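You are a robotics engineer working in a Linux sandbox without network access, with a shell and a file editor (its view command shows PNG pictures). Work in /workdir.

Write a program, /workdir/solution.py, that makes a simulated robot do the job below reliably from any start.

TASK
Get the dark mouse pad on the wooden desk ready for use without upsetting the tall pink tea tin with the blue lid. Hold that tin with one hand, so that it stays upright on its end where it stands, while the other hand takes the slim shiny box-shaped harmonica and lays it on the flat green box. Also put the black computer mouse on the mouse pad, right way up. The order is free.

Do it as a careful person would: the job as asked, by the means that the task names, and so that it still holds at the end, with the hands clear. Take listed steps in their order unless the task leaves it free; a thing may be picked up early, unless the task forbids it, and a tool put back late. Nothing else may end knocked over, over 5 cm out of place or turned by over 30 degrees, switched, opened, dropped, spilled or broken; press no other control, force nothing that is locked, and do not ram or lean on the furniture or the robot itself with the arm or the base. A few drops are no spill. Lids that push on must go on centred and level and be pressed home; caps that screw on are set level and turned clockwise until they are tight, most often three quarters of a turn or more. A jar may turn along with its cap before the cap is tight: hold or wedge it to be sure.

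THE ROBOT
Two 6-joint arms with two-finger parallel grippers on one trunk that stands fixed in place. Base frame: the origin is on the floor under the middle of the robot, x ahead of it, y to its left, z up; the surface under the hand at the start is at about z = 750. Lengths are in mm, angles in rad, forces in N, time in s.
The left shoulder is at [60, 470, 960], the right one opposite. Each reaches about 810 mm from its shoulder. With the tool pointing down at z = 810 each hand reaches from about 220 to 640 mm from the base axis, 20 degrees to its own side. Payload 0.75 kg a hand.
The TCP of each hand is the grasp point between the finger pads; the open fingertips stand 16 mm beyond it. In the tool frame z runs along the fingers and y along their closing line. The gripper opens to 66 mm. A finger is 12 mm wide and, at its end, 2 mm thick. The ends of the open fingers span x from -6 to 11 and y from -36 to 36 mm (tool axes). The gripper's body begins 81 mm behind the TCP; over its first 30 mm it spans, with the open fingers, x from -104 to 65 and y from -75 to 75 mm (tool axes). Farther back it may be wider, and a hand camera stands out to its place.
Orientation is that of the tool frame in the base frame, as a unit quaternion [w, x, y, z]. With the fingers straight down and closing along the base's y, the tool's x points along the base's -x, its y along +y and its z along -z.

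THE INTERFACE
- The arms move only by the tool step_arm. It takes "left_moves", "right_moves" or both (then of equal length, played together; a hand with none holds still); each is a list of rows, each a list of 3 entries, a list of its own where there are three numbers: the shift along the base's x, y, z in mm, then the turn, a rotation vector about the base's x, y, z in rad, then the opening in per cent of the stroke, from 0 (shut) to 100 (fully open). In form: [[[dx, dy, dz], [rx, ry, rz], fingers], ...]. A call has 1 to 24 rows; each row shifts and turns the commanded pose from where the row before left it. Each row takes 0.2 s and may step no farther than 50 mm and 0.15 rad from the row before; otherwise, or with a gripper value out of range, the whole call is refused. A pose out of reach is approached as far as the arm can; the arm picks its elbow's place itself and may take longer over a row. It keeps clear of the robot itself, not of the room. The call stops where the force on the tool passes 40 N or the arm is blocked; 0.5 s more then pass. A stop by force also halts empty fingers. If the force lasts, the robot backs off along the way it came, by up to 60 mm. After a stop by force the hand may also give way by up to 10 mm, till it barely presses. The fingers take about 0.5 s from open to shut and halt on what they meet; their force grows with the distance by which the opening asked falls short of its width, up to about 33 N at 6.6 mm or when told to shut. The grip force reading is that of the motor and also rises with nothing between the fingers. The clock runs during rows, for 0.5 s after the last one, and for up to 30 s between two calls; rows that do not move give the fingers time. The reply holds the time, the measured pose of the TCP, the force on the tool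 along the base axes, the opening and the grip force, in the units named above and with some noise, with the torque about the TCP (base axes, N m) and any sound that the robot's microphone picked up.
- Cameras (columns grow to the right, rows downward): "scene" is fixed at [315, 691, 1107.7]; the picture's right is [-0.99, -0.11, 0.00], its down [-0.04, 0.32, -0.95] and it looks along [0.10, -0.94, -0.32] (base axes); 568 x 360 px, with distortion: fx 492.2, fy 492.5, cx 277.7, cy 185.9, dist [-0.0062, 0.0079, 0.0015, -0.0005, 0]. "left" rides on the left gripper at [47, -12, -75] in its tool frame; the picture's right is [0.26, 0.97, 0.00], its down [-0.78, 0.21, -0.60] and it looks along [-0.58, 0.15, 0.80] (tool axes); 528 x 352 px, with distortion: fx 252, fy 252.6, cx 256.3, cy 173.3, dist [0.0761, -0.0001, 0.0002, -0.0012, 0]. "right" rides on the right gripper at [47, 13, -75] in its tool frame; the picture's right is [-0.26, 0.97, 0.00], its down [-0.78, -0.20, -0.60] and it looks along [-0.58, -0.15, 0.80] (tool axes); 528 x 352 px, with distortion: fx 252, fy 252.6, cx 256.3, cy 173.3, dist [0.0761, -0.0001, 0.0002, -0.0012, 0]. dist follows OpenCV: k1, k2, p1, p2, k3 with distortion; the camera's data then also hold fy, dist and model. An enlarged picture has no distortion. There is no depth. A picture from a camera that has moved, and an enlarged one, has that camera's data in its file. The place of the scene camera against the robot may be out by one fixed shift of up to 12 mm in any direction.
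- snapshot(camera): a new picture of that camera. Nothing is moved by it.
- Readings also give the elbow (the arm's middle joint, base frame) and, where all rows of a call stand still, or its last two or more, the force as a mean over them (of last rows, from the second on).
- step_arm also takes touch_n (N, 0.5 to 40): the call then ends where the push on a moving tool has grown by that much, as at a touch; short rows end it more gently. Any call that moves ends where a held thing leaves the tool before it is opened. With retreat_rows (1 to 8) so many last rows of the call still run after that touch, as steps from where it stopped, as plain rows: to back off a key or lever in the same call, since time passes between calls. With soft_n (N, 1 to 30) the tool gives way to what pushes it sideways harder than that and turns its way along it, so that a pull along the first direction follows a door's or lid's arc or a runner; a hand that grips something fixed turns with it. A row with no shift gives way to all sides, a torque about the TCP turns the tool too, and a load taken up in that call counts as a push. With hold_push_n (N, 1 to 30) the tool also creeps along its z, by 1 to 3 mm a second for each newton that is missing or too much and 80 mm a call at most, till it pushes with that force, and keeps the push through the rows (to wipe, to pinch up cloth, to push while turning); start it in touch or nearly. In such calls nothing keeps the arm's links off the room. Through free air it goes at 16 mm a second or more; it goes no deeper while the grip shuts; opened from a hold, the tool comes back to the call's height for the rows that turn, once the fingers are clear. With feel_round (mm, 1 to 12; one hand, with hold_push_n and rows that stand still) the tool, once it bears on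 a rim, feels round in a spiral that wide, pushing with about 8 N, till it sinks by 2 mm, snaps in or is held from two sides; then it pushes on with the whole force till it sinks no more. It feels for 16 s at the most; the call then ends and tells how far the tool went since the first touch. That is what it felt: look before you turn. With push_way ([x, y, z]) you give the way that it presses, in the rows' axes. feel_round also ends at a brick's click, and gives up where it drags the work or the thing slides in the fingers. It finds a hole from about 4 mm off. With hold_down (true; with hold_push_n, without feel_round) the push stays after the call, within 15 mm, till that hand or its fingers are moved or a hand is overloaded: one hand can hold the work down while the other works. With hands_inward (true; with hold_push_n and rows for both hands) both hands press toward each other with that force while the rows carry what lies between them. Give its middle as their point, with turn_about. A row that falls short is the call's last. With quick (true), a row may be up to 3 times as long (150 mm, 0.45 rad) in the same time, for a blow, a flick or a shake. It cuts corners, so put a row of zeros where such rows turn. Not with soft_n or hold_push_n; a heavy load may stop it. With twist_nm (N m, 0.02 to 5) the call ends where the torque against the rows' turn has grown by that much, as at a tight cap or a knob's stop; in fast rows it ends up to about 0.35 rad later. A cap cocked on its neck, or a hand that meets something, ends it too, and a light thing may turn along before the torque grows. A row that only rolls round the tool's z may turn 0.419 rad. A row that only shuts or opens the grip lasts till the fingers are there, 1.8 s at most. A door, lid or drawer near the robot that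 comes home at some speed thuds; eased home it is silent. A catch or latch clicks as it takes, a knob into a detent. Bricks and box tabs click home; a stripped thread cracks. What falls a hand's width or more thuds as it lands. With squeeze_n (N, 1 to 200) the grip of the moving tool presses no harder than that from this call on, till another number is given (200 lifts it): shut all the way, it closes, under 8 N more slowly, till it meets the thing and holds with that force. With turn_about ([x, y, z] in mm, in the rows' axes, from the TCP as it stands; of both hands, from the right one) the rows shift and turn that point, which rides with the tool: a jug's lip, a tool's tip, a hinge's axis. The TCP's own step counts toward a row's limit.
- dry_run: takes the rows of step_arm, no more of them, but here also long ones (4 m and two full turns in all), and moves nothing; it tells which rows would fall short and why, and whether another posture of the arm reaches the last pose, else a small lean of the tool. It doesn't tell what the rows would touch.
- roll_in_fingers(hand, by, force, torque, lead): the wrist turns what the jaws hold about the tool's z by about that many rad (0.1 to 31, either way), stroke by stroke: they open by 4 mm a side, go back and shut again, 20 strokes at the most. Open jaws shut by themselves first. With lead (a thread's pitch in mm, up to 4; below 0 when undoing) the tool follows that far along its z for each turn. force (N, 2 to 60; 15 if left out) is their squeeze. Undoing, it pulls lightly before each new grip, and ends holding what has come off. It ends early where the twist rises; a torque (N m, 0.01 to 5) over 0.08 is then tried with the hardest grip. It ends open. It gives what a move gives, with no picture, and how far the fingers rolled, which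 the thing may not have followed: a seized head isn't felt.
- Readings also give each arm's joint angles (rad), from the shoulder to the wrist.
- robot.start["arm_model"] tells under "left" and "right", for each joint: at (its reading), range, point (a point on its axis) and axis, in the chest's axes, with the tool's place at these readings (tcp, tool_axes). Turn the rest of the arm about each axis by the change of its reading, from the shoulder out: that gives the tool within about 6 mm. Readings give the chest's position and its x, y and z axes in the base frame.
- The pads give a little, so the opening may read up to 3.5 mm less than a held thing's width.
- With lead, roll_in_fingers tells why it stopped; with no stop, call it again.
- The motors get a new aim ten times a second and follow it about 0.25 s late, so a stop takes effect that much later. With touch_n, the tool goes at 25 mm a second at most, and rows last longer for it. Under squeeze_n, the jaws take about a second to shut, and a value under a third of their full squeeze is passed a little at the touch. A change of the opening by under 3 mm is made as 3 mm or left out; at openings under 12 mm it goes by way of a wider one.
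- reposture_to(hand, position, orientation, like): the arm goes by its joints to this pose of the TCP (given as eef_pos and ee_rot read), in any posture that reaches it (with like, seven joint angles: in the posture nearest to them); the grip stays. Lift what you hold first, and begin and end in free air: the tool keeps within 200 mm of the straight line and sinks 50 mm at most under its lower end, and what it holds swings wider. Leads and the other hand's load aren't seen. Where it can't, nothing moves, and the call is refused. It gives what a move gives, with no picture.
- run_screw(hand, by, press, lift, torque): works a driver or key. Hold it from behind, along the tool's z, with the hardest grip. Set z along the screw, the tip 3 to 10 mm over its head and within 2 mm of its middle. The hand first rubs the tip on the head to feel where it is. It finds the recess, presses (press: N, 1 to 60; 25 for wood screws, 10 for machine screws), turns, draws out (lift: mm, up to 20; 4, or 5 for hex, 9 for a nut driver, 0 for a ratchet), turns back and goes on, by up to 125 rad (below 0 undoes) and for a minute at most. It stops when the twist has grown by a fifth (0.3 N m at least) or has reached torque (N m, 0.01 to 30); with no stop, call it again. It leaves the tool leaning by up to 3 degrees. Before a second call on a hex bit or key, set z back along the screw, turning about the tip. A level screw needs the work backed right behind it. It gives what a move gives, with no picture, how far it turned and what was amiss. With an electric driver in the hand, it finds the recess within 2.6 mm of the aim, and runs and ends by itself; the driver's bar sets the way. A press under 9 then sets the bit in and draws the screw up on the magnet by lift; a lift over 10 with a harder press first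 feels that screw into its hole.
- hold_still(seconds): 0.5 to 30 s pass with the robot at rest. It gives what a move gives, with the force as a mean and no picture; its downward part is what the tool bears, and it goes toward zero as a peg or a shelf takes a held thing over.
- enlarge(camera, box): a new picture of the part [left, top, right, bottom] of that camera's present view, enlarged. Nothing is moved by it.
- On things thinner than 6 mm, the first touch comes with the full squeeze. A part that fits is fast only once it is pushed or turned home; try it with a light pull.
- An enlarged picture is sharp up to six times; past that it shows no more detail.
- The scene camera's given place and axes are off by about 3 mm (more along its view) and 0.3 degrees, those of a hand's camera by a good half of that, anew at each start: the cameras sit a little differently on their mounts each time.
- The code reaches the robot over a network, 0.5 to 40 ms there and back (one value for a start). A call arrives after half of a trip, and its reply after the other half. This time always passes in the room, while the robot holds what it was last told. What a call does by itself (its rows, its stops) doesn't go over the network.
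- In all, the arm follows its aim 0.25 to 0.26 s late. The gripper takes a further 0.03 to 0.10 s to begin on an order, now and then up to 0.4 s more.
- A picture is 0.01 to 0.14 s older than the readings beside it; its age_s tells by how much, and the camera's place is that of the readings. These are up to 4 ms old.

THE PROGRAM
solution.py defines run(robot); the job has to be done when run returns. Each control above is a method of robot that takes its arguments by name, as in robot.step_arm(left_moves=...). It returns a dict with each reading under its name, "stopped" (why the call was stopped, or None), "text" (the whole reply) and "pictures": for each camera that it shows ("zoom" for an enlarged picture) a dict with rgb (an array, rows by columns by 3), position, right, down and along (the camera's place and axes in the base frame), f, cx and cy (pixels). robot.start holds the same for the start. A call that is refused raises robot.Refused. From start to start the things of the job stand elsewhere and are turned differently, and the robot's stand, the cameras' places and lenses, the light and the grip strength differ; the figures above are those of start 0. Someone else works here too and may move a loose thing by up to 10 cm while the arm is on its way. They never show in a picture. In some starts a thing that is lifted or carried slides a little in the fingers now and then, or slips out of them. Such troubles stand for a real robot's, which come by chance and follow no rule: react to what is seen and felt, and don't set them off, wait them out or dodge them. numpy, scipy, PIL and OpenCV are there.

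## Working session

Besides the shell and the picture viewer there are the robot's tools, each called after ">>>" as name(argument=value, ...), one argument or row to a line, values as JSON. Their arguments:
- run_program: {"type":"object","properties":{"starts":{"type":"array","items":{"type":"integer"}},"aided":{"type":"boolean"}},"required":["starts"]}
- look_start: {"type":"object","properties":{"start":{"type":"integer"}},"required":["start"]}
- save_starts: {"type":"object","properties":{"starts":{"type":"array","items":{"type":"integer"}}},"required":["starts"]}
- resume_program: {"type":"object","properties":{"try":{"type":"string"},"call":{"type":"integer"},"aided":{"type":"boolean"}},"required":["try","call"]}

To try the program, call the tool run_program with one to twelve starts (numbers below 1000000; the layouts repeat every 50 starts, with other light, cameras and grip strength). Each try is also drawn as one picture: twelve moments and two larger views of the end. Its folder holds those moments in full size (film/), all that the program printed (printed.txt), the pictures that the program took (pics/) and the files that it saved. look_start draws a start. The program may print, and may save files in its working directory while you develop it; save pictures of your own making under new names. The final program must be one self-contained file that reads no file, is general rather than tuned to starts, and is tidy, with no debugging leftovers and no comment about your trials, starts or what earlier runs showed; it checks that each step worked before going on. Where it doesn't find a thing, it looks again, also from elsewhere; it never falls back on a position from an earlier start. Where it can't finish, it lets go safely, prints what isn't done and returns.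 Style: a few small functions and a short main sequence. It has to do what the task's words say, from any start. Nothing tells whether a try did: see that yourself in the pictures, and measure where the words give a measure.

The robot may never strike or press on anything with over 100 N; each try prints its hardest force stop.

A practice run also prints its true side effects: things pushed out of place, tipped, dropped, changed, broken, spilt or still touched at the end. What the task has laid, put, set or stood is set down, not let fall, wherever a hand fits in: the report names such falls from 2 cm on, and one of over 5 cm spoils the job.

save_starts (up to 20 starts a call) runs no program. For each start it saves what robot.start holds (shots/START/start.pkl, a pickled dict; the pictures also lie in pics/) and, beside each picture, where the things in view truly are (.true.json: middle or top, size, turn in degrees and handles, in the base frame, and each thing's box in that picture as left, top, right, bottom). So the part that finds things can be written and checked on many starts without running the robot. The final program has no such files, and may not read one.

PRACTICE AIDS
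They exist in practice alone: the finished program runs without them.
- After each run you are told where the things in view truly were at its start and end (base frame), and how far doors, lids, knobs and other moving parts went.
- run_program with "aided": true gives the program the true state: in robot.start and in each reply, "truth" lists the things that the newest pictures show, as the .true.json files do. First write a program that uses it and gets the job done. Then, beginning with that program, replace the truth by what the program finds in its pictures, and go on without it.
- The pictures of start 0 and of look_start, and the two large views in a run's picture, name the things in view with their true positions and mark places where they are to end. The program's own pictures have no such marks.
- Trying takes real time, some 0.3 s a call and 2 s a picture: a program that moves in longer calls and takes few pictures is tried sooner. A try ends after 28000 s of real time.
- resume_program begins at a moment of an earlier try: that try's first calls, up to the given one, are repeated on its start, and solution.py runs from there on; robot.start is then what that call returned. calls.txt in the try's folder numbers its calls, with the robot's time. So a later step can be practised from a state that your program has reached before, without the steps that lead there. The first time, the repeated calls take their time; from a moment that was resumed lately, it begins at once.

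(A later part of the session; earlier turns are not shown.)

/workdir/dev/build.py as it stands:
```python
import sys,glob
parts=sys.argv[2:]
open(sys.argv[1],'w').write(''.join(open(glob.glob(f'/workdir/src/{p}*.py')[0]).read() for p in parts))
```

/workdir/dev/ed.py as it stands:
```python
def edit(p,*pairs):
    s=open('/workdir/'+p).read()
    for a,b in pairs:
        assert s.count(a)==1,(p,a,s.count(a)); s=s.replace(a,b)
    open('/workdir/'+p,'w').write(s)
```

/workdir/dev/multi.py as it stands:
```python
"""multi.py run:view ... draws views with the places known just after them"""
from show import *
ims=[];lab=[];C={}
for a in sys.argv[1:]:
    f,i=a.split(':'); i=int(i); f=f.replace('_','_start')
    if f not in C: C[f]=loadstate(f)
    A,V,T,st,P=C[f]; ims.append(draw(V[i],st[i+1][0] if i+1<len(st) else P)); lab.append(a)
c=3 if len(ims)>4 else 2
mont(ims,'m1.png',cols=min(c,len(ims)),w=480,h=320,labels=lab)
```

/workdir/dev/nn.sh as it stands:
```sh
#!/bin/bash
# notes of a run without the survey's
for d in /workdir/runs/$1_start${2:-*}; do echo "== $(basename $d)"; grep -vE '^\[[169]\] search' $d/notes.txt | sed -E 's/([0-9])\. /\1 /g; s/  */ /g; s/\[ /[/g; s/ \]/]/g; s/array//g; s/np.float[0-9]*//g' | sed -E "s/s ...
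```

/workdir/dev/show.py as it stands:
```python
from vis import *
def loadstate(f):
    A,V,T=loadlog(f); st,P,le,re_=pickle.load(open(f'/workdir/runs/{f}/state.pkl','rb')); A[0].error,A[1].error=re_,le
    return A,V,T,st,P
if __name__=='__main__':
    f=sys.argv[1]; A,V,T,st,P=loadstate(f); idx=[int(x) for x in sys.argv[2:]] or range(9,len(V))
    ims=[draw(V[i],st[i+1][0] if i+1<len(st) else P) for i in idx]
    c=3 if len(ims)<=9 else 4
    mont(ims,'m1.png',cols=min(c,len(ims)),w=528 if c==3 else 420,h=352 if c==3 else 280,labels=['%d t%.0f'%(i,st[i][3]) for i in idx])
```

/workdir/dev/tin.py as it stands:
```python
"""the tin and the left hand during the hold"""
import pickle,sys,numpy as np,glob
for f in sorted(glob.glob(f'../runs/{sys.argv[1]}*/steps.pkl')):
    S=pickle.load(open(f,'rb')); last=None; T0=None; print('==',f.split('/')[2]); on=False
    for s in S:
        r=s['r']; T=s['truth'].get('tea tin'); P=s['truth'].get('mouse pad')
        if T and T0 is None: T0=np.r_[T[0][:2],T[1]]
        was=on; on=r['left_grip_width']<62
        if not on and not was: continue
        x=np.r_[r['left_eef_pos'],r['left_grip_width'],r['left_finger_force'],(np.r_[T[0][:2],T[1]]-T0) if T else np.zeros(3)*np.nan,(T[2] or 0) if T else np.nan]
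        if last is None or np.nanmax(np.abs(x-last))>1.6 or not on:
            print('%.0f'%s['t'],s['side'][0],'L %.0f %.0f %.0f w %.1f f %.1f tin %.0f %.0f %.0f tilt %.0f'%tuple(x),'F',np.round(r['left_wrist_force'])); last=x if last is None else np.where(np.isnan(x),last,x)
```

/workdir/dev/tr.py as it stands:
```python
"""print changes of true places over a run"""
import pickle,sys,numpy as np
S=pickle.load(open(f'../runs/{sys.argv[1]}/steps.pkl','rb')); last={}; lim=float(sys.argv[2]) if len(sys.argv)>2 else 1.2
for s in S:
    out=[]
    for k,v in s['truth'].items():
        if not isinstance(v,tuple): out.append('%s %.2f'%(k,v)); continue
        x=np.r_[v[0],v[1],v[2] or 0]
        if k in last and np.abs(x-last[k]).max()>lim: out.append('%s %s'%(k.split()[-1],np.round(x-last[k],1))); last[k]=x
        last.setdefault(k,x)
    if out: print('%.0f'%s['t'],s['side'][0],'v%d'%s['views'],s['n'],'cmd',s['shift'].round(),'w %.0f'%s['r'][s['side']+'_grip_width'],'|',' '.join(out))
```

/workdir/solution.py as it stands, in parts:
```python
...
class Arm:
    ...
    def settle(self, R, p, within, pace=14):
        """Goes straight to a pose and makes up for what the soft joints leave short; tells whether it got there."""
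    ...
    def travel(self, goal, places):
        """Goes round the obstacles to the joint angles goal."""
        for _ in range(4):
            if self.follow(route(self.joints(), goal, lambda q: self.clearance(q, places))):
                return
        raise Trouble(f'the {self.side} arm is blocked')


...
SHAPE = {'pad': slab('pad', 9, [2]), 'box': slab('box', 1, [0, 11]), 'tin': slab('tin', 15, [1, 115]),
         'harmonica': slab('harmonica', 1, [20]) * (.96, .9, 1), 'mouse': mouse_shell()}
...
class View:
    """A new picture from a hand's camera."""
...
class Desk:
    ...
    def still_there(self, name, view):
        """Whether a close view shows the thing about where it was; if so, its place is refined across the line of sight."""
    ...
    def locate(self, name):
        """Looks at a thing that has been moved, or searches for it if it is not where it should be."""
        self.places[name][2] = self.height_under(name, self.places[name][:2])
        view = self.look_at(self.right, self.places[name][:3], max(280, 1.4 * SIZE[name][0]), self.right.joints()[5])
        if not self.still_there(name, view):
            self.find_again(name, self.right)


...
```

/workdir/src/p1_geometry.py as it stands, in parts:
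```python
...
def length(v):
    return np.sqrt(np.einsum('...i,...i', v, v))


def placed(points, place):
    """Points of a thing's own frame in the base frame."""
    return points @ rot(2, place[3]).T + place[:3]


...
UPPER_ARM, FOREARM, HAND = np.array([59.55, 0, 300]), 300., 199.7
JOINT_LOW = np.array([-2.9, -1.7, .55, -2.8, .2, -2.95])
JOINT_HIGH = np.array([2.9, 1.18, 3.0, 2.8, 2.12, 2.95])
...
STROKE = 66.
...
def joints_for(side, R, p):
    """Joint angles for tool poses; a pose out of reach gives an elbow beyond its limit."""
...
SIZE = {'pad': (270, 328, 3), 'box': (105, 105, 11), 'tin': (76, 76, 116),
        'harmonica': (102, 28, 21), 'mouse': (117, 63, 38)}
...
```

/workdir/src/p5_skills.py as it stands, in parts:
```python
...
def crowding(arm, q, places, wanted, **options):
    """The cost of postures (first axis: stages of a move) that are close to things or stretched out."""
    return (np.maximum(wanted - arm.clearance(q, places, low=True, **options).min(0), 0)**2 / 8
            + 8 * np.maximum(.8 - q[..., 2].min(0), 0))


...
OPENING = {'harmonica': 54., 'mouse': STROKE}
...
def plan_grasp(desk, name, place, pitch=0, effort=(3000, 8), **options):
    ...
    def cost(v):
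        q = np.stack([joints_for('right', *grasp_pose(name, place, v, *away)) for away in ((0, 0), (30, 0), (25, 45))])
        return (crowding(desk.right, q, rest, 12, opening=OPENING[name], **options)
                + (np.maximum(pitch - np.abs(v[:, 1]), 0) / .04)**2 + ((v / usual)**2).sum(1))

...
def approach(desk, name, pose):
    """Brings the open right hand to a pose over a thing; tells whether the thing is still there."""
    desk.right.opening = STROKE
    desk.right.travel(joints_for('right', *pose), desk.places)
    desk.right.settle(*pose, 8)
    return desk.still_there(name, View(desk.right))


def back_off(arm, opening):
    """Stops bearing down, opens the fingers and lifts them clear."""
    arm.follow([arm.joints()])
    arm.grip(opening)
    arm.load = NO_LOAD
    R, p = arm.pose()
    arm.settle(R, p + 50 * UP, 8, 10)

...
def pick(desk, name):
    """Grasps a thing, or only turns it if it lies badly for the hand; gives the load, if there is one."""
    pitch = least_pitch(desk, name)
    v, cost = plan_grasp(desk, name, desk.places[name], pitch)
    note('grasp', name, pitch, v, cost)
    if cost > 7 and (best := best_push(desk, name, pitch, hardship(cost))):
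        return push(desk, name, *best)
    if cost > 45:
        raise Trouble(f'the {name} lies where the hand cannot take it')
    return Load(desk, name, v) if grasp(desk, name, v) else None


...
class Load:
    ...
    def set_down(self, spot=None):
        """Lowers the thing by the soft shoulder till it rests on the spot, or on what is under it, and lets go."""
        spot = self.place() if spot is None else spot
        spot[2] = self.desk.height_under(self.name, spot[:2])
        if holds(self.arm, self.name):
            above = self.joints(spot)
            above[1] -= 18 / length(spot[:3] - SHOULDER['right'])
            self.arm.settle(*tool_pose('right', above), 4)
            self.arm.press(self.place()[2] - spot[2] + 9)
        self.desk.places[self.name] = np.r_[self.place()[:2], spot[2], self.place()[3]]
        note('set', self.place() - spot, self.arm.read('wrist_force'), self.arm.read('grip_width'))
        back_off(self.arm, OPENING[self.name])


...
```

>>> run_program(
  starts=[20,29,17,23,28,30],
  aided=true,
)

```text
start 20: the program ran to its end; ended at 438 s after 127 calls; force stops 0; side effects: none; picture: runs/025_start20/film.png
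truly, at the start (base frame, mm): tea tin middle [561.0, 175.0, 809.0], turned 63.0 degrees; harmonica middle [569.0, 28.0, 763.0], turned 130.0 degrees; green string box middle [391.0, -159.0, 755.0], turned -144.0 degrees; wireless mouse middle [622.0, -150.0, 769.0], turned 177.0 degrees; mouse pad top [555.0, 91.0, 753.0], turned -90.0 degrees; foam windscreen middle [344.0, 292.0, 981.0], turned 136.0 degrees; microphone middle [337.0, 287.0, 949.0], turned to -0.0 degrees (shut -25.0, open 25.0); microphone mute button middle [307.0, 275.0, 925.0], slid to -0.0 (shut 0.0, open 2.0); microphone plug middle [319.0, 273.0, 866.0], turned -90.0 degrees; microphone cable middle [345.0, 296.0, 868.0]; computer glass door middle [542.0, -257.0, 958.0], turned to 0.0 degrees (shut 0.0, open 42.0); toy robot middle [413.0, -281.0, 820.0], turned -140.0 degrees; boom head middle [389.0, 347.0, 903.0], turned to -0.0 degrees (shut -45.0, open 12.0); green string box flap middle [390.0, -158.0, 761.0], turned to -0.0 degrees (shut 0.0, open 150.0); lid middle [561.0, 175.0, 860.0], turned 63.0 degrees; upper case fan middle [455.0, -460.0, 986.0], turned to 0.0 degrees (shut 0.0, open 360.0)
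truly, at the end (base frame, mm): tea tin middle [560.0, 171.0, 809.0], turned 63.0 degrees; harmonica middle [389.0, -163.0, 772.0], turned -100.0 degrees; green string box middle [391.0, -159.0, 755.0], turned -144.0 degrees; wireless mouse middle [622.0, -150.0, 769.0], turned 177.0 degrees; mouse pad top [555.0, 89.0, 753.0], turned -90.0 degrees; foam windscreen middle [344.0, 292.0, 981.0], turned 136.0 degrees; microphone middle [337.0, 287.0, 949.0], turned to -0.0 degrees (shut -25.0, open 25.0); boom head middle [389.0, 347.0, 903.0], turned to -0.0 degrees (shut -45.0, open 12.0); boom upper arm middle [518.0, 480.0, 965.0], turned to 0.0 degrees (shut -12.0, open 45.0); microphone cable middle [345.0, 296.0, 868.0]; boom upper link middle [533.0, 496.0, 945.0], turned to 0.0 degrees (shut -12.0, open 45.0); upper case fan middle [455.0, -460.0, 986.0], turned to 0.0 degrees (shut 0.0, open 360.0); microphone plug middle [319.0, 273.0, 866.0], turned -90.0 degrees; toy robot middle [413.0, -281.0, 820.0], turned -140.0 degrees; lower case fan middle [455.0, -460.0, 864.0], turned to 0.0 degrees (shut 0.0, open 360.0); computer glass door middle [542.0, -257.0, 958.0], turned to 0.0 degrees (shut 0.0, open 42.0)
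truly, parts that move: microphone turns from -25 (shut) to 25 (open) degrees: -0 at the start, -0 to -0 on the way, -0 at the end; microphone mute button slides from 0 (shut) to 2 (open) mm: -0 at the start, -0 to -0 on the way, -0 at the end; computer glass door turns from 0 (shut) to 42 (open) degrees: 0 at the start, 0 to 0 on the way, 0 at the end; boom head turns from -45 (shut) to 12 (open) degrees: -0 at the start, -0 to -0 on the way, -0 at the end; green string box flap turns from 0 (shut) to 150 (open) degrees: -0 at the start, -0 to -0 on the way, -0 at the end; upper case fan turns from 0 (shut) to 360 (open) degrees: 0 at the start, 0 to 0 on the way, 0 at the end; forward arrow key slides from 0 (shut) to 4 (open) mm: -0 at the start, -0 to -0 on the way, -0 at the end; boom upper arm turns from -12 (shut) to 45 (open) degrees: 0 at the start, 0 to 0 on the way, 0 at the end
Not done: the mouse could not be brought onto the pad

start 29: the program ran to its end; ended at 737 s after 222 calls; force stops 18, the hardest at 40 N; side effects: tea tin was pushed out of place; picture: runs/025_start29/film.png
truly, at the start (base frame, mm): tea tin middle [404.0, 51.0, 809.0], turned 99.0 degrees; harmonica middle [547.0, 60.0, 763.0], turned 124.0 degrees; green string box middle [359.0, -161.0, 755.0], turned 114.0 degrees; wireless mouse middle [534.0, -177.0, 769.0], turned -89.0 degrees; mouse pad top [505.0, 91.0, 753.0], turned -90.0 degrees; lid middle [404.0, 51.0, 860.0], turned 99.0 degrees; foam windscreen middle [294.0, 292.0, 981.0], turned 136.0 degrees; microphone middle [287.0, 287.0, 949.0], turned to -0.0 degrees (shut -25.0, open 25.0); microphone plug middle [269.0, 273.0, 866.0], turned -90.0 degrees; computer glass door middle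 [492.0, -257.0, 958.0], turned to 0.0 degrees (shut 0.0, open 42.0); microphone cable middle [295.0, 296.0, 868.0]; boom head middle [339.0, 347.0, 903.0], turned to -0.0 degrees (shut -45.0, open 12.0); toy robot middle [363.0, -281.0, 820.0], turned -140.0 degrees; mouse pad middle [505.0, 91.0, 751.0], turned -89.0 degrees; forward arrow key middle [484.0, 267.0, 778.0], slid to -0.0 (shut 0.0, open 4.0); green string box flap middle [360.0, -161.0, 761.0], turned to -0.0 degrees (shut 0.0, open 150.0)
truly, at the end (base frame, mm): tea tin middle [470.0, 38.0, 809.0], turned 124.0 degrees; harmonica middle [593.0, 76.0, 763.0], turned 94.0 degrees; green string box middle [359.0, -161.0, 755.0], turned 114.0 degrees; wireless mouse middle [527.0, -208.0, 769.0], turned -107.0 degrees; mouse pad top [519.0, 85.0, 753.0], turned -89.0 degrees; foam windscreen middle [294.0, 292.0, 981.0], turned 136.0 degrees; microphone middle [287.0, 287.0, 949.0], turned to -0.0 degrees (shut -25.0, open 25.0); boom head middle [339.0, 347.0, 903.0], turned to -0.0 degrees (shut -45.0, open 12.0); boom upper arm middle [468.0, 480.0, 965.0], turned to 0.0 degrees (shut -12.0, open 45.0); furry clip microphone middle [517.0, 530.0, 1009.0], turned -90.0 degrees; boom upper link middle [483.0, 496.0, 945.0], turned to 0.0 degrees (shut -12.0, open 45.0); upper case fan middle [406.0, -458.0, 986.0], turned to -0.2 degrees (shut 0.0, open 360.0); microphone cable middle [295.0, 296.0, 868.0]; microphone plug middle [269.0, 273.0, 866.0], turned -90.0 degrees; toy robot middle [366.0, -279.0, 820.0], turned -141.0 degrees; lower case fan middle [406.0, -458.0, 864.0], turned to -0.2 degrees (shut 0.0, open 360.0)
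truly, parts that move: microphone turns from -25 (shut) to 25 (open) degrees: -0 at the start, -0 to -0 on the way, -0 at the end; computer glass door turns from 0 (shut) to 42 (open) degrees: 0 at the start, 0 to 0 on the way, 0 at the end; boom head turns from -45 (shut) to 12 (open) degrees: -0 at the start, -0 to -0 on the way, -0 at the end; forward arrow key slides from 0 (shut) to 4 (open) mm: -0 at the start, -0 to -0 on the way, -0 at the end; green string box flap turns from 0 (shut) to 150 (open) degrees: -0 at the start, -0 to -0 on the way, -0 at the end; end key slides from 0 (shut) to 4 (open) mm: -0 at the start, -0 to -0 on the way, -0 at the end; down arrow key slides from 0 (shut) to 4 (open) mm: -0 at the start, -0 to -0 on the way, -0 at the end; boom upper arm turns from -12 (shut) to 45 (open) degrees: 0 at the start, 0 to 0 on the way, 0 at the end
Not done: the harmonica lies where the hand cannot take it
Not done: there is no way for the mouse to the pad

start 17: the program ran to its end; ended at 413 s after 167 calls; force stops 0; side effects: none; picture: runs/025_start17/film.png
truly, at the start (base frame, mm): tea tin middle [410.0, 159.0, 809.0], turned 160.0 degrees; harmonica middle [513.0, 46.0, 763.0], turned -55.0 degrees; green string box middle [323.0, -151.0, 755.0], turned -27.0 degrees; wireless mouse middle [536.0, -143.0, 769.0], turned 17.0 degrees; mouse pad top [505.0, 91.0, 753.0], turned -90.0 degrees; foam windscreen middle [294.0, 292.0, 981.0], turned 136.0 degrees; microphone middle [287.0, 287.0, 949.0], turned to -0.0 degrees (shut -25.0, open 25.0); lid middle [410.0, 159.0, 860.0], turned 160.0 degrees; microphone cable middle [295.0, 296.0, 868.0]; microphone plug middle [269.0, 273.0, 866.0], turned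 -90.0 degrees; boom head middle [339.0, 347.0, 903.0], turned to -0.0 degrees (shut -45.0, open 12.0); computer glass door middle [492.0, -257.0, 958.0], turned to 0.0 degrees (shut 0.0, open 42.0); forward arrow key middle [484.0, 268.0, 778.0], slid to -0.0 (shut 0.0, open 4.0); toy robot middle [363.0, -281.0, 820.0], turned -140.0 degrees; down arrow key middle [484.0, 287.0, 778.0], slid to -0.0 (shut 0.0, open 4.0); end key middle [503.0, 267.0, 780.0], slid to -0.0 (shut 0.0, open 4.0)
truly, at the end (base frame, mm): tea tin middle [410.0, 149.0, 809.0], turned 161.0 degrees; harmonica middle [321.0, -152.0, 772.0], turned 20.0 degrees; green string box middle [323.0, -151.0, 755.0], turned -27.0 degrees; wireless mouse middle [472.0, 44.0, 772.0], turned 135.0 degrees; mouse pad top [506.0, 88.0, 753.0], turned -89.0 degrees; foam windscreen middle [294.0, 292.0, 981.0], turned 136.0 degrees; boom upper arm middle [468.0, 480.0, 965.0], turned to 0.0 degrees (shut -12.0, open 45.0); microphone middle [287.0, 287.0, 949.0], turned to -0.0 degrees (shut -25.0, open 25.0); boom head middle [339.0, 347.0, 903.0], turned to -0.0 degrees (shut -45.0, open 12.0); furry clip microphone middle [517.0, 530.0, 1009.0], turned -90.0 degrees; boom upper link middle [483.0, 496.0, 945.0], turned to 0.0 degrees (shut -12.0, open 45.0); upper case fan middle [405.0, -460.0, 986.0], turned to 0.0 degrees (shut 0.0, open 360.0); microphone cable middle [295.0, 296.0, 868.0]; microphone plug middle [269.0, 273.0, 866.0], turned -90.0 degrees; toy robot middle [363.0, -281.0, 820.0], turned -140.0 degrees; computer glass door middle [492.0, -257.0, 958.0], turned to 0.0 degrees (shut 0.0, open 42.0)
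truly, parts that move: microphone turns from -25 (shut) to 25 (open) degrees: -0 at the start, -0 to -0 on the way, -0 at the end; boom head turns from -45 (shut) to 12 (open) degrees: -0 at the start, -0 to -0 on the way, -0 at the end; computer glass door turns from 0 (shut) to 42 (open) degrees: 0 at the start, 0 to 0 on the way, 0 at the end; forward arrow key slides from 0 (shut) to 4 (open) mm: -0 at the start, -0 to -0 on the way, -0 at the end; down arrow key slides from 0 (shut) to 4 (open) mm: -0 at the start, -0 to -0 on the way, -0 at the end; end key slides from 0 (shut) to 4 (open) mm: -0 at the start, -0 to -0 on the way, -0 at the end; back arrow key slides from 0 (shut) to 4 (open) mm: -0 at the start, -0 to -0 on the way, -0 at the end; up arrow key slides from 0 (shut) to 4 (open) mm: -0 at the start, -0 to -0 on the way, -0 at the end

start 23: the program ran to its end; ended at 364 s after 127 calls; force stops 0; side effects: none; picture: runs/025_start23/film.png
truly, at the start (base frame, mm): tea tin middle [565.0, 159.0, 809.0], turned 58.0 degrees; harmonica middle [471.0, 3.0, 763.0], turned -76.0 degrees; green string box middle [354.0, -180.0, 755.0], turned -78.0 degrees; wireless mouse middle [532.0, -165.0, 769.0], turned 94.0 degrees; mouse pad top [505.0, 91.0, 753.0], turned -90.0 degrees; computer glass door middle [492.0, -257.0, 958.0], turned to 0.0 degrees (shut 0.0, open 42.0); furry clip microphone middle [517.0, 530.0, 1009.0], turned -90.0 degrees; mobile phone middle [336.0, 730.0, 754.0], turned -78.0 degrees; boom upper link middle [483.0, 496.0, 945.0], turned to 0.0 degrees (shut -12.0, open 45.0); boom upper arm middle [468.0, 480.0, 965.0], turned to 0.0 degrees (shut -12.0, open 45.0); boom elbow middle [583.0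, 605.0, 1004.0], turned to -0.0 degrees (shut -35.0, open 15.0); toy robot middle [363.0, -281.0, 820.0], turned -140.0 degrees; orange usb stick middle [324.0, 805.0, 754.0], turned -71.0 degrees; tuner power button middle [363.0, 836.0, 768.0], slid to -0.0 (shut 0.0, open 2.0); string winder head middle [445.0, 764.0, 757.0], turned to 0.0 degrees (shut 0.0, open 360.0); green string box flap middle [353.0, -180.0, 761.0], turned to -0.0 degrees (shut 0.0, open 150.0)
truly, at the end (base frame, mm): tea tin middle [576.0, 153.0, 809.0], turned 58.0 degrees; harmonica middle [352.0, -181.0, 772.0], turned 152.0 degrees; green string box middle [354.0, -180.0, 755.0], turned -78.0 degrees; wireless mouse middle [479.0, 56.0, 772.0], turned 99.0 degrees; mouse pad top [508.0, 89.0, 753.0], turned -90.0 degrees; foam windscreen middle [294.0, 292.0, 981.0], turned 136.0 degrees; boom upper arm middle [468.0, 480.0, 965.0], turned to 0.0 degrees (shut -12.0, open 45.0); microphone middle [287.0, 287.0, 949.0], turned to -0.0 degrees (shut -25.0, open 25.0); boom head middle [339.0, 347.0, 903.0], turned to -0.0 degrees (shut -45.0, open 12.0); furry clip microphone middle [517.0, 530.0, 1009.0], turned -90.0 degrees; boom upper link middle [483.0, 496.0, 945.0], turned to 0.0 degrees (shut -12.0, open 45.0); upper case fan middle [405.0, -460.0, 986.0], turned to 0.0 degrees (shut 0.0, open 360.0); microphone cable middle [295.0, 296.0, 868.0]; microphone plug middle [269.0, 273.0, 866.0], turned -90.0 degrees; toy robot middle [363.0, -281.0, 820.0], turned -140.0 degrees; computer glass door middle [492.0, -257.0, 958.0], turned to 0.0 degrees (shut 0.0, open 42.0)
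truly, parts that move: computer glass door turns from 0 (shut) to 42 (open) degrees: 0 at the start, 0 to 0 on the way, 0 at the end; boom upper link turns from -12 (shut) to 45 (open) degrees: 0 at the start, 0 to 0 on the way, 0 at the end; boom upper arm turns from -12 (shut) to 45 (open) degrees: 0 at the start, 0 to 0 on the way, 0 at the end; boom elbow turns from -35 (shut) to 15 (open) degrees: -0 at the start, -0 to -0 on the way, -0 at the end; tuner power button slides from 0 (shut) to 2 (open) mm: -0 at the start, -0 to -0 on the way, -0 at the end; string winder head turns from 0 (shut) to 360 (open) degrees: 0 at the start, 0 to 0 on the way, 0 at the end; green string box flap turns from 0 (shut) to 150 (open) degrees: -0 at the start, -0 to -0 on the way, -0 at the end; microphone turns from -25 (shut) to 25 (open) degrees: -0 at the start, -0 to -0 on the way, -0 at the end

start 28: the program ran to its end; ended at 338 s after 119 calls; force stops 0; side effects: none; picture: runs/025_start28/film.png
truly, at the start (base frame, mm): tea tin middle [562.0, 147.0, 809.0], turned -37.0 degrees; harmonica middle [433.0, 146.0, 763.0], turned -121.0 degrees; green string box middle [365.0, -177.0, 755.0], turned -7.0 degrees; wireless mouse middle [512.0, -166.0, 769.0], turned -52.0 degrees; mouse pad top [505.0, 91.0, 753.0], turned -90.0 degrees; computer glass door middle [492.0, -257.0, 958.0], turned to 0.0 degrees (shut 0.0, open 42.0); toy robot middle [363.0, -281.0, 820.0], turned -140.0 degrees; green string box flap middle [365.0, -178.0, 761.0], turned to -0.0 degrees (shut 0.0, open 150.0); mouse back button middle [493.0, -144.0, 769.0], slid to -0.0 (shut 0.0, open 1.0); mobile phone middle [336.0, 730.0, 754.0], turned -78.0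 degrees; mouse forward button middle [506.0, -134.0, 769.0], slid to -0.0 (shut 0.0, open 1.0); orange usb stick middle [324.0, 805.0, 754.0], turned -71.0 degrees; main mouse button middle [526.0, -135.0, 774.0], slid to -0.0 (shut 0.0, open 1.0); tuner power button middle [363.0, 836.0, 768.0], slid to -0.0 (shut 0.0, open 2.0); scroll wheel middle [537.0, -147.0, 772.0], turned to 0.0 degrees (shut 0.0, open 360.0); second mouse button middle [546.0, -160.0, 773.0], slid to -0.0 (shut 0.0, open 1.0)
truly, at the end (base frame, mm): tea tin middle [570.0, 140.0, 809.0], turned -38.0 degrees; harmonica middle [357.0, -178.0, 772.0], turned 59.0 degrees; green string box middle [357.0, -173.0, 755.0], turned -6.0 degrees; wireless mouse middle [482.0, 45.0, 772.0], turned -62.0 degrees; mouse pad top [507.0, 89.0, 753.0], turned -90.0 degrees; foam windscreen middle [294.0, 292.0, 981.0], turned 136.0 degrees; microphone middle [287.0, 287.0, 949.0], turned to -0.0 degrees (shut -25.0, open 25.0); boom head middle [339.0, 347.0, 903.0], turned to -0.0 degrees (shut -45.0, open 12.0); boom upper arm middle [468.0, 480.0, 965.0], turned to 0.0 degrees (shut -12.0, open 45.0); furry clip microphone middle [517.0, 530.0, 1009.0], turned -90.0 degrees; boom upper link middle [483.0, 496.0, 945.0], turned to 0.0 degrees (shut -12.0, open 45.0); microphone cable middle [295.0, 296.0, 868.0]; microphone plug middle [269.0, 273.0, 866.0], turned -90.0 degrees; toy robot middle [363.0, -281.0, 820.0], turned -140.0 degrees; computer glass door middle [492.0, -257.0, 958.0], turned to 0.0 degrees (shut 0.0, open 42.0); lower case fan middle [405.0, -460.0, 864.0], turned to 0.0 degrees (shut 0.0, open 360.0)
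truly, parts that move: computer glass door turns from 0 (shut) to 42 (open) degrees: 0 at the start, 0 to 0 on the way, 0 at the end; green string box flap turns from 0 (shut) to 150 (open) degrees: -0 at the start, -0 to -0 on the way, -0 at the end; mouse back button slides from 0 (shut) to 1 (open) mm: -0 at the start, -0 to -0 on the way, -0 at the end; mouse forward button slides from 0 (shut) to 1 (open) mm: -0 at the start, -0 to -0 on the way, -0 at the end; main mouse button slides from 0 (shut) to 1 (open) mm: -0 at the start, -0 to -0 on the way, -0 at the end; tuner power button slides from 0 (shut) to 2 (open) mm: -0 at the start, -0 to -0 on the way, -0 at the end; scroll wheel turns from 0 (shut) to 360 (open) degrees: 0 at the start, 0 to 0 on the way, 0 at the end; second mouse button slides from 0 (shut) to 1 (open) mm: -0 at the start, -0 to -0 on the way, -0 at the end

start 30: the program ran to its end; ended at 390 s after 142 calls; force stops 0; side effects: none; picture: runs/025_start30/film.png
truly, at the start (base frame, mm): tea tin middle [490.0, 191.0, 809.0], turned 176.0 degrees; harmonica middle [408.0, 11.0, 763.0], turned 75.0 degrees; green string box middle [368.0, -149.0, 755.0], turned -173.0 degrees; wireless mouse middle [538.0, -169.0, 769.0], turned 100.0 degrees; mouse pad top [505.0, 91.0, 753.0], turned -90.0 degrees; foam windscreen middle [294.0, 292.0, 981.0], turned 136.0 degrees; microphone middle [287.0, 287.0, 949.0], turned to -0.0 degrees (shut -25.0, open 25.0); microphone mute button middle [257.0, 275.0, 925.0], slid to -0.0 (shut 0.0, open 2.0); microphone plug middle [269.0, 273.0, 866.0], turned -90.0 degrees; computer glass door middle [492.0, -257.0, 958.0], turned to 0.0 degrees (shut 0.0, open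 42.0); microphone cable middle [295.0, 296.0, 868.0]; toy robot middle [363.0, -281.0, 820.0], turned -140.0 degrees; boom head middle [339.0, 347.0, 903.0], turned to -0.0 degrees (shut -45.0, open 12.0); lid middle [490.0, 191.0, 860.0], turned 176.0 degrees; green string box flap middle [368.0, -148.0, 761.0], turned to -0.0 degrees (shut 0.0, open 150.0); second mouse button middle [506.0, -158.0, 773.0], slid to -0.0 (shut 0.0, open 1.0)
truly, at the end (base frame, mm): tea tin middle [490.0, 186.0, 809.0], turned 176.0 degrees; harmonica middle [367.0, -149.0, 772.0], turned -34.0 degrees; green string box middle [367.0, -150.0, 755.0], turned -173.0 degrees; wireless mouse middle [549.0, -186.0, 769.0], turned 46.0 degrees; mouse pad top [505.0, 89.0, 753.0], turned -90.0 degrees; foam windscreen middle [294.0, 292.0, 981.0], turned 136.0 degrees; boom upper arm middle [468.0, 480.0, 965.0], turned to 0.0 degrees (shut -12.0, open 45.0); microphone middle [287.0, 287.0, 949.0], turned to -0.0 degrees (shut -25.0, open 25.0); boom head middle [339.0, 347.0, 903.0], turned to -0.0 degrees (shut -45.0, open 12.0); boom upper link middle [483.0, 496.0, 945.0], turned to 0.0 degrees (shut -12.0, open 45.0); microphone cable middle [295.0, 296.0, 868.0]; toy robot middle [363.0, -281.0, 820.0], turned -140.0 degrees; computer glass door middle [492.0, -257.0, 958.0], turned to 0.0 degrees (shut 0.0, open 42.0); lower case fan middle [405.0, -460.0, 864.0], turned to 0.0 degrees (shut 0.0, open 360.0); glass-sided computer middle [500.0, -390.0, 941.0], turned -90.0 degrees; alt key middle [490.0, 503.0, 778.0], slid to -0.0 (shut 0.0, open 4.0)
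truly, parts that move: microphone turns from -25 (shut) to 25 (open) degrees: -0 at the start, -0 to -0 on the way, -0 at the end; microphone mute button slides from 0 (shut) to 2 (open) mm: -0 at the start, -0 to -0 on the way, -0 at the end; computer glass door turns from 0 (shut) to 42 (open) degrees: 0 at the start, 0 to 0 on the way, 0 at the end; boom head turns from -45 (shut) to 12 (open) degrees: -0 at the start, -0 to -0 on the way, -0 at the end; green string box flap turns from 0 (shut) to 150 (open) degrees: -0 at the start, -0 to -0 on the way, -0 at the end; second mouse button slides from 0 (shut) to 1 (open) mm: -0 at the start, -0 to -0 on the way, -0 at the end; forward arrow key slides from 0 (shut) to 4 (open) mm: -0 at the start, -0 to -0 on the way, -0 at the end; down arrow key slides from 0 (shut) to 4 (open) mm: -0 at the start, -0 to -0 on the way, -0 at the end
Not done: the mouse could not be brought onto the pad
```

```bash
cd /workdir/dev; ./nn.sh 025 20 | sed -n '6,30p'; ./nn.sh 025 30 | grep -A40 'tin after'; ./nn.sh 025 29 | head -42
```

```text
[10] held [3.16 3.73 0.2] [-8.4 4.1 7.7] 45.6 6.9
[10] grasp harmonica 0.00 [0.75 -0.64 -0.4 -0.61 3.35] 4.10
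[11] close harmonica [0.84 0.69 0 -0.03] [0.78 0.68] 0.60 1.00
[11] down [0.75 1.13 1.04] [-17.6 -13.5 11.6]
[11] sunk [0.42 0.43 -1.31] [-3.2 -2.4 8.6] 45.6
[11] sunk [-0.27 0.37 -1.31] [0.8 -0.7 9.1] 41.7
[11] closed 34.7 29.4 -0.94
[11] carry [-0.57 0.54 2.85 -150 28.23 0 -0.77 0.04] 4.67
[11] set [0.31 -0.73 4.21 -6.27 0.01] [-5.8 -8.2 11.4] 27.3
[12] close box [0.1 0.12 0 0] [0.1 0.12] 0.88 0.92
[13] close harmonica [-0.73 -2.83 0 0.02] [-0.73 -2.83] 0.65 1.00
[13] tin after [563.2 195.23 867.81] [-0.3 0.7 8.9] 45.2 4.8
[13] grasp mouse 0.20 [-0.62 0.48 0.02 -0.02 -12.68] 1064.89
[13] shove (-42, -90, ([-0.02, 0.8 , 0.28, 21.44])) 7.89
[14] close mouse [0 0 0 0.] [0 0.] 0 0.00
[15] close mouse [2.73 -0.29 0 0.01] [1.98 -0.02] 0.81 1.00
[15] grasp mouse 0.20 [-0.39 0.5 0.02 -0.02 -12.97] 1128.69
[15] shove (-42, -70, ([-0.04, 0.78, 0.26, 22.8])) 7.95
[16] close mouse [0 0 0 0.] [0 0.] 0 0.08
[17] close mouse [1.62 0.13 0 0] [1.19 0.29] 0.79 1.00
[17] grasp mouse 0.20 [-0.41 0.58 0.02 -0.02 -12.16] 1156.08
[17] shove (-42, -90, ([-0.03, 0.8 , 0.36, 22.78])) 7.74
[18] close mouse [0 0 0 0.] [0 0.] 0 0.00
[19] close mouse [-2.31 -0.46 0 -0] [-1.69 -0.67] 0.79 1.00
[19] grasp mouse 0.20 [-0.15 0.5 0.02 -0.02 -12.01] 1125.19
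[13] tin after [494.42 211.97 865.72] [-0.3 -0.4 13] 51.4 6.5
[13] grasp mouse 0.06 [1 0.78 0.02 -0.02 -12.7] 113.18
[13] shove (-42, 54, ([-0.49, 0.85, 2.44, 14.57])) 6.02
[14] close mouse [3.88 -2.47 0 0.11] [3.78 -2.13] 0.61 0.48
[15] close mouse [-8.93 -4.73 0 0.08] [-8.62 -4.92] 0.68 1.00
[15] grasp mouse 0.06 [0.26 1 0.02 -0.02 -12] 76.06
[15] shove (42, -38, ([-0.55, 0.81, 2.03, 22.11])) 4.56
[16] close mouse [3.43 2.4 0 -0.01] [2.11 2.1] 0.63 0.92
[17] close mouse [4.39 -0.64 0 -0.02] [3.94 -0.48] 0.69 1.00
[17] grasp mouse 0.06 [0.33 0.97 -0.01 0.02 -12.28] 2.65
[18] close mouse [1.17 -3.45 0 -0.02] [-0.92 -1.27] 0.35 1.00
[19] close mouse [0.94 -2.69 0 0] [0.49 -2.03] 0.61 1.00
[19] grasp mouse 0.06 [0.5 0.97 -0.02 0.02 -12.24] 2.74
[20] close mouse [0.99 -1.76 0 -0.02] [-0.23 -0.53] 0.32 0.94
[21] close mouse [-0.39 -0.63 0 -0.01] [-0.44 -0.56] 0.63 1.00
[21] grasp mouse 0.06 [0.69 0.98 -0.02 0.01 -12.47] 2.79
[22] close mouse [-1.9 -3.87 0 -0.1] [-2.8 -2.96] 0.30 0.85
[23] close mouse [-0.4 -1.07 0 0] [-0.52 -0.91] 0.63 1.00
[23] grasp mouse 0.06 [0.98 0.97 -0.01 0.02 -12] 2.71
[24] close mouse [2.04 -0.81 0 -0] [0.71 0.53] 0.37 1.00
[25] close mouse [1.19 -0.16 0 0.01] [1.06 0.03] 0.63 1.00
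[25] grasp mouse 0.06 [0.77 0.98 -0.01 0.02 -12.19] 2.74
[26] close mouse [1.04 -0.41 0 -0.01] [0.37 0.23] 0.31 0.94
[27] close mouse [-1.04 0.46 0 0] [-0.89 0.23] 0.63 1.00
[27] grasp mouse 0.06 [1 0.97 -0.02 0.01 -12.08] 2.69
[28] close mouse [1.14 -0.42 0 -0.02] [0.45 0.28] 0.33 0.95
[29] close mouse [0.44 -0.11 0 0] [0.4 -0.03] 0.62 1.00
[29] grasp mouse 0.06 [0.14 0.97 -0.01 0.02 -12.03] 2.67
[30] close mouse [-1.56 -3.33 0 -0.1] [-2.33 -2.58] 0.30 0.90
[31] close mouse [-0.03 0.2 0 -0] [0 0.15] 0.62 1.00
[31] grasp mouse 0.06 [0.88 0.97 -0.01 0.02 -12.03] 2.67
[32] close mouse [0.65 -0.38 0 -0.01] [0.18 0.08] 0.31 0.97
[33] close mouse [0.51 -0.78 0 -0] [0.36 -0.56] 0.62 1.00
== 025_start29
[9] tin grip [0.67 0.74 -0.26 -0.02] 3.92
[10] close tin [0.09 -2.26 0 -0.03] [-0.34 -1.97] 0.92 0.73
[10] pressed 7.87 [0.44 0.88 -3.06] [-7.8 12.9 10.6] 54.9
[10] squeezed 49.7 10.9
[10] held [0.24 -1.99 -0.89] [-3.4 2.5 10.5] 49.7 6.1
[10] grasp harmonica 0.00 [0.74 -0.4 -0.45 -0.7 -39.6] 16.74
[10] shove None 19.54
[10] STOP right 150.90 row 8  at 40 N [-19.6 -23.1 -0.7] [0.85 1.1 0.6 -0.14 0.87 2.5]
[11] close harmonica [1 0.55 0 -0] [0.96 0.55] 0.75 1.00
[11] STOP right 160.10 row 5  at 40 N [14.4 15 3.3] [0.81 1.11 0.59 -0.1 0.82 2.47]
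[11] STOP right 190.30 row 5  at 40 N [-18.5 -18 -0.2] [0.79 1.18 0.62 -0.11 0.76 2.43]
[11] down [-0.63 1.32 -2.52] [7.2 6.7 8.6]
[11] sunk [0.11 1.98 -4.57] [-23.1 -22.9 9.5] 44.5
[11] sunk [-1.5 0.47 -3.79] [12.8 11.1 5.9] 35.4
[11] STOP right 204.60 row 2 the held thing left the tool
[11] closed 0.0 26.4 2.18
[12] close harmonica [11.34 11.72 0 0.24] [10.45 11.34] 0.17 1.00
[14] search harmonica [583.73 80.46 753 1.63] 0.92 [0.0, 0.92, 0.77, 0.66, 0.48]
[14] tin after [388.94 35.28 862] [-1.2 2.6 14.2] 44.3 4.7
[14] tin grip [3.3 0.58 0.28 -0.47] 2.38
[15] close tin [17.52 -7.97 0 0.11] [17.7 -6.97] 0.80 0.86
[17] search tin [421.64 42.14 753 0.14] 0.98 [0.0, 0.98, 0.18, 0.63]
[17] tin grip [3.79 0.62 0.27 0.26] 5.19
[18] close tin [3.32 0.91 0 -0] [2.71 1.24] 0.81 0.97
[18] pressed 3.00 [1.04 2.35 -1.82] [-4.8 8.1 13] 54.5
[18] squeezed 47.8 9.4
[18] held [2.2 0.42 -0.31] [-1.6 4.3 15.1] 47.7 9.0
[18] grasp harmonica 0.00 [0.33 -0.8 -0.15 -0.7 -35.86] 38.50
[18] shove None 22.51
[19] close harmonica [-0.99 -1.43 0 -0] [-0.91 -1.28] 0.80 1.00
[19] STOP right 366.40 row 3  at 40 N [19.4 17.7 2.5] [0.77 1.09 0.75 0.03 0.45 2.93]
[19] STOP right 375.90 row 16  at 40 N (the readings are fro [-15 -14.8 0.7] [0.77 1.12 0.71 0.03 0.46 2.93]
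[19] STOP right 384.10 row 24  at 40 N (the readings are fro [-14.3 -12.1 1.1] [0.76 1.11 0.75 0.05 0.38 2.96]
[19] STOP right 392.10 row 4  at 40 N [-16.3 -15.7 -1.7] [0.76 1.05 0.72 0.06 0.47 2.96]
[20] close harmonica [1.64 2 0 0.05] [-0.02 0.51] 0.85 1.00
[20] grasp harmonica 0.00 [-0.16 -0.73 -0.38 -0.49 -40] 39.55
[20] shove None 22.61
[21] close harmonica [2.84 -4.16 0 -0.05] [3.77 -2.25] 0.88 1.00
[21] STOP right 452.50 row 4  at 40 N [17.2 13.5 -0.2] [0.75 1.08 0.82 -0.09 0.43 -0.49]
[21] STOP right 457.30 row 10  at 40 N (the readings are fro [2.8 0.2 1.5] [0.74 1.09 0.83 -0.04 0.42 -0.53]
[21] STOP right 462.10 row 9  at 40 N [-0.5 -4.2 1.2] [0.74 1.09 0.82 -0.03 0.42 -0.54]
```

```bash
cd /workdir/dev; export OMP_NUM_THREADS=1 OPENBLAS_NUM_THREADS=1; python multi.py 025_30:13 025_30:15 025_30:17 025_30:18 025_30:19 025_20:13; python tr.py 025_start30 3 | tail -8;  python tr.py 025_start28 3 | tail -22; python tin.py 025_start20 | tail -6
```

```text
132 r v11 3 cmd [0. 0. 0.] w 27 | harmonica [-8.  1.  0.  0.  0.]
138 r v11 11 cmd [ 7.  9. 65.] w 27 | harmonica [ 4. -2. 24.  0.  1.]
145 r v11 29 cmd [-15. -79.   3.] w 27 | harmonica [-15. -74.  14. -46.   1.]
152 r v11 30 cmd [-24. -87. -11.] w 27 | harmonica [-21. -84.  -4. -64.   0.]
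154 r v11 7 cmd [ -2.  -1. -28.] w 27 | harmonica [ -2.  -1. -13.   1.  -1.]
158 r v11 9 cmd [ -6.  -7. -21.] w 27 | harmonica [  1.   0. -12.   0.  -1.]
238 r v14 42 cmd [  7. -62. -23.] w 0 | mouse [ -5. -33.   0. -26.   0.]
288 r v16 38 cmd [15. 47. 21.] w 0 | mouse [ 16.  16.   0. -29.   0.]
98 l v10 7 cmd [ -3.   1. -17.] w 55 | tin [ 4. -3.  3. -1.  4.]
120 r v10 64 cmd [ 270.  442. -229.] w 66 | tin [ 3. -2. -2.  0. -4.]
144 r v11 3 cmd [0. 0. 0.] w 27 | harmonica [ 8. -3.  0.  3.  0.]
150 r v11 11 cmd [ 6.  9. 70.] w 27 | harmonica [-1.  3. 28.  0.  0.]
166 r v11 71 cmd [-150. -177.    4.] w 27 | harmonica [-176. -190.   22.  110.    4.]
176 r v11 45 cmd [  89. -117.  -20.] w 27 | harmonica [  97. -135.  -19.   66.   -2.]
178 r v11 9 cmd [  3.  -1. -24.] w 27 | harmonica [ 6.  2. -7.  0.  0.]
181 r v11 9 cmd [ -6.  -7. -22.] w 27 | harmonica [ -4.  -5. -15.   0.  -2.]
184 r v11 3 cmd [0. 0. 0.] w 54 | harmonica [-6.  4.  0.  1.  0.] box [-8.  4.  0.  1.  0.]
249 r v14 27 cmd [-28.  54.  15.] w 0 | mouse [-13.  36.   0. -22.   0.]
301 r v18 16 cmd [ 7.  7. 61.] w 62 | mouse [ 2. -1. 30.  1.  1.]
304 r v18 15 cmd [-12.  81. -20.] w 62 | mouse [-8. 85.  0.  5. -1.]
308 r v18 18 cmd [-8. 88.  1.] w 62 | mouse [-7. 89. -2.  5.  2.]
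310 r v18 8 cmd [ 1.  4. -8.] w 62 | mouse [-2.  4. -8.  1.  0.]
313 r v18 10 cmd [ -4.  -6. -25.] w 62 | mouse [ -2.  -2. -16.   0.  -1.]
101 l L 567 200 877 w 54.2 f 0.1 tin 0 0 0 tilt 0 F [26. -6. -3.]
104 l L 563 199 865 w 54.2 f 0.9 tin 0 0 0 tilt 0 F [-12.   4.   6.]
106 l L 564 200 867 w 45.6 f 7.1 tin 0 0 0 tilt 0 F [-9.  5.  8.]
122 r L 565 199 867 w 45.2 f 5.6 tin 0 -2 0 tilt 0 F [-4.  2.  8.]
177 r L 564 197 867 w 45.2 f 5.0 tin -1 -4 0 tilt 0 F [-1.  1.  8.]
192 l L 564 197 867 w 65.5 f 0.1 tin -1 -4 0 tilt 0 F [-12.   2.  -2.]
```

View /workdir/dev/m1.png

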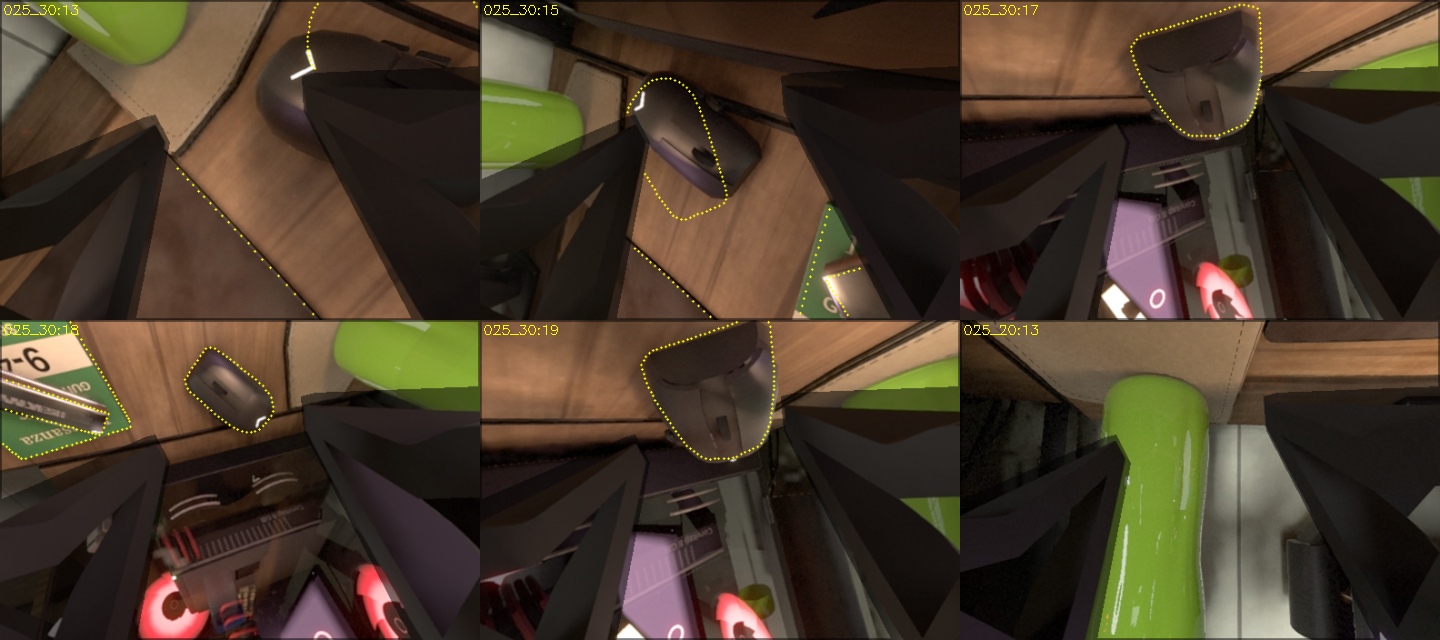

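```bash
cd /workdir/dev; export OMP_NUM_THREADS=1 OPENBLAS_NUM_THREADS=1; python - <<'E'
from ed import edit
edit('src/p1_geometry.py',("-1.7, .55, -2.8","-1.7, .65, -2.8"))
edit('src/p5_skills.py',
('''    """Brings the open right hand to a pose over a thing; tells whether the thing is still there."""
    desk.right.opening = STROKE
    desk.right.travel(joints_for('right', *pose), desk.places)
    desk.right.settle(*pose, 8)
    return desk.still_there(name, View(desk.right))
''','''    """Brings the open right hand to a pose over a thing; tells whether the thing is still there.

    If the view from that pose leaves it in doubt, a look from above decides.
    """
    desk.right.opening, before = STROKE, placed(SHAPE[name], desk.places[name])
    for confirmed in (False, True):
        desk.right.travel(joints_for('right', *pose), desk.places)
        desk.right.settle(*pose, 8)
        if confirmed or desk.still_there(name, View(desk.right)):
            return True
        desk.locate(name)
        if length(placed(SHAPE[name], desk.places[name]) - before).max() > 10:
            return False
'''),
('''        return (crowding(desk.right, q, rest, 12, opening=OPENING[name], **options)
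''','''        off_end = np.abs(v[:, 4]) + SIZE[name][1] / 2 * np.abs(np.tan(v[:, 3])) + 11 - SIZE[name][0] / 2
        return (crowding(desk.right, q, rest, 12, opening=OPENING[name], **options) + np.maximum(off_end, 0)**2
'''),
("        back_off(self.arm, OPENING[self.name])","        back_off(self.arm, min(SIZE[self.name][1] + 14, STROKE))"),
("    if cost > 45:","    if cost > 30:"))
E
cd ..; python dev/build.py solution.py p1 p2 p3 p4 p5 x0; cd dev; python fake.py 4 6 2>&1 | tail
```

```text
 4  22s rows 852 views 16 [6, 84, 52] | ti 0.0 gr 0.7 ca 0.3 gr 0.9 ca 0.7 | har 2 mouse [-41. -72.] 
 6  21s rows 891 views 16 [11, 71, 26] | ti 7.1 gr 0.1 ca 1.0 gr 1.8 ca 0.9 | har 6 mouse [-37. -69.] 
```

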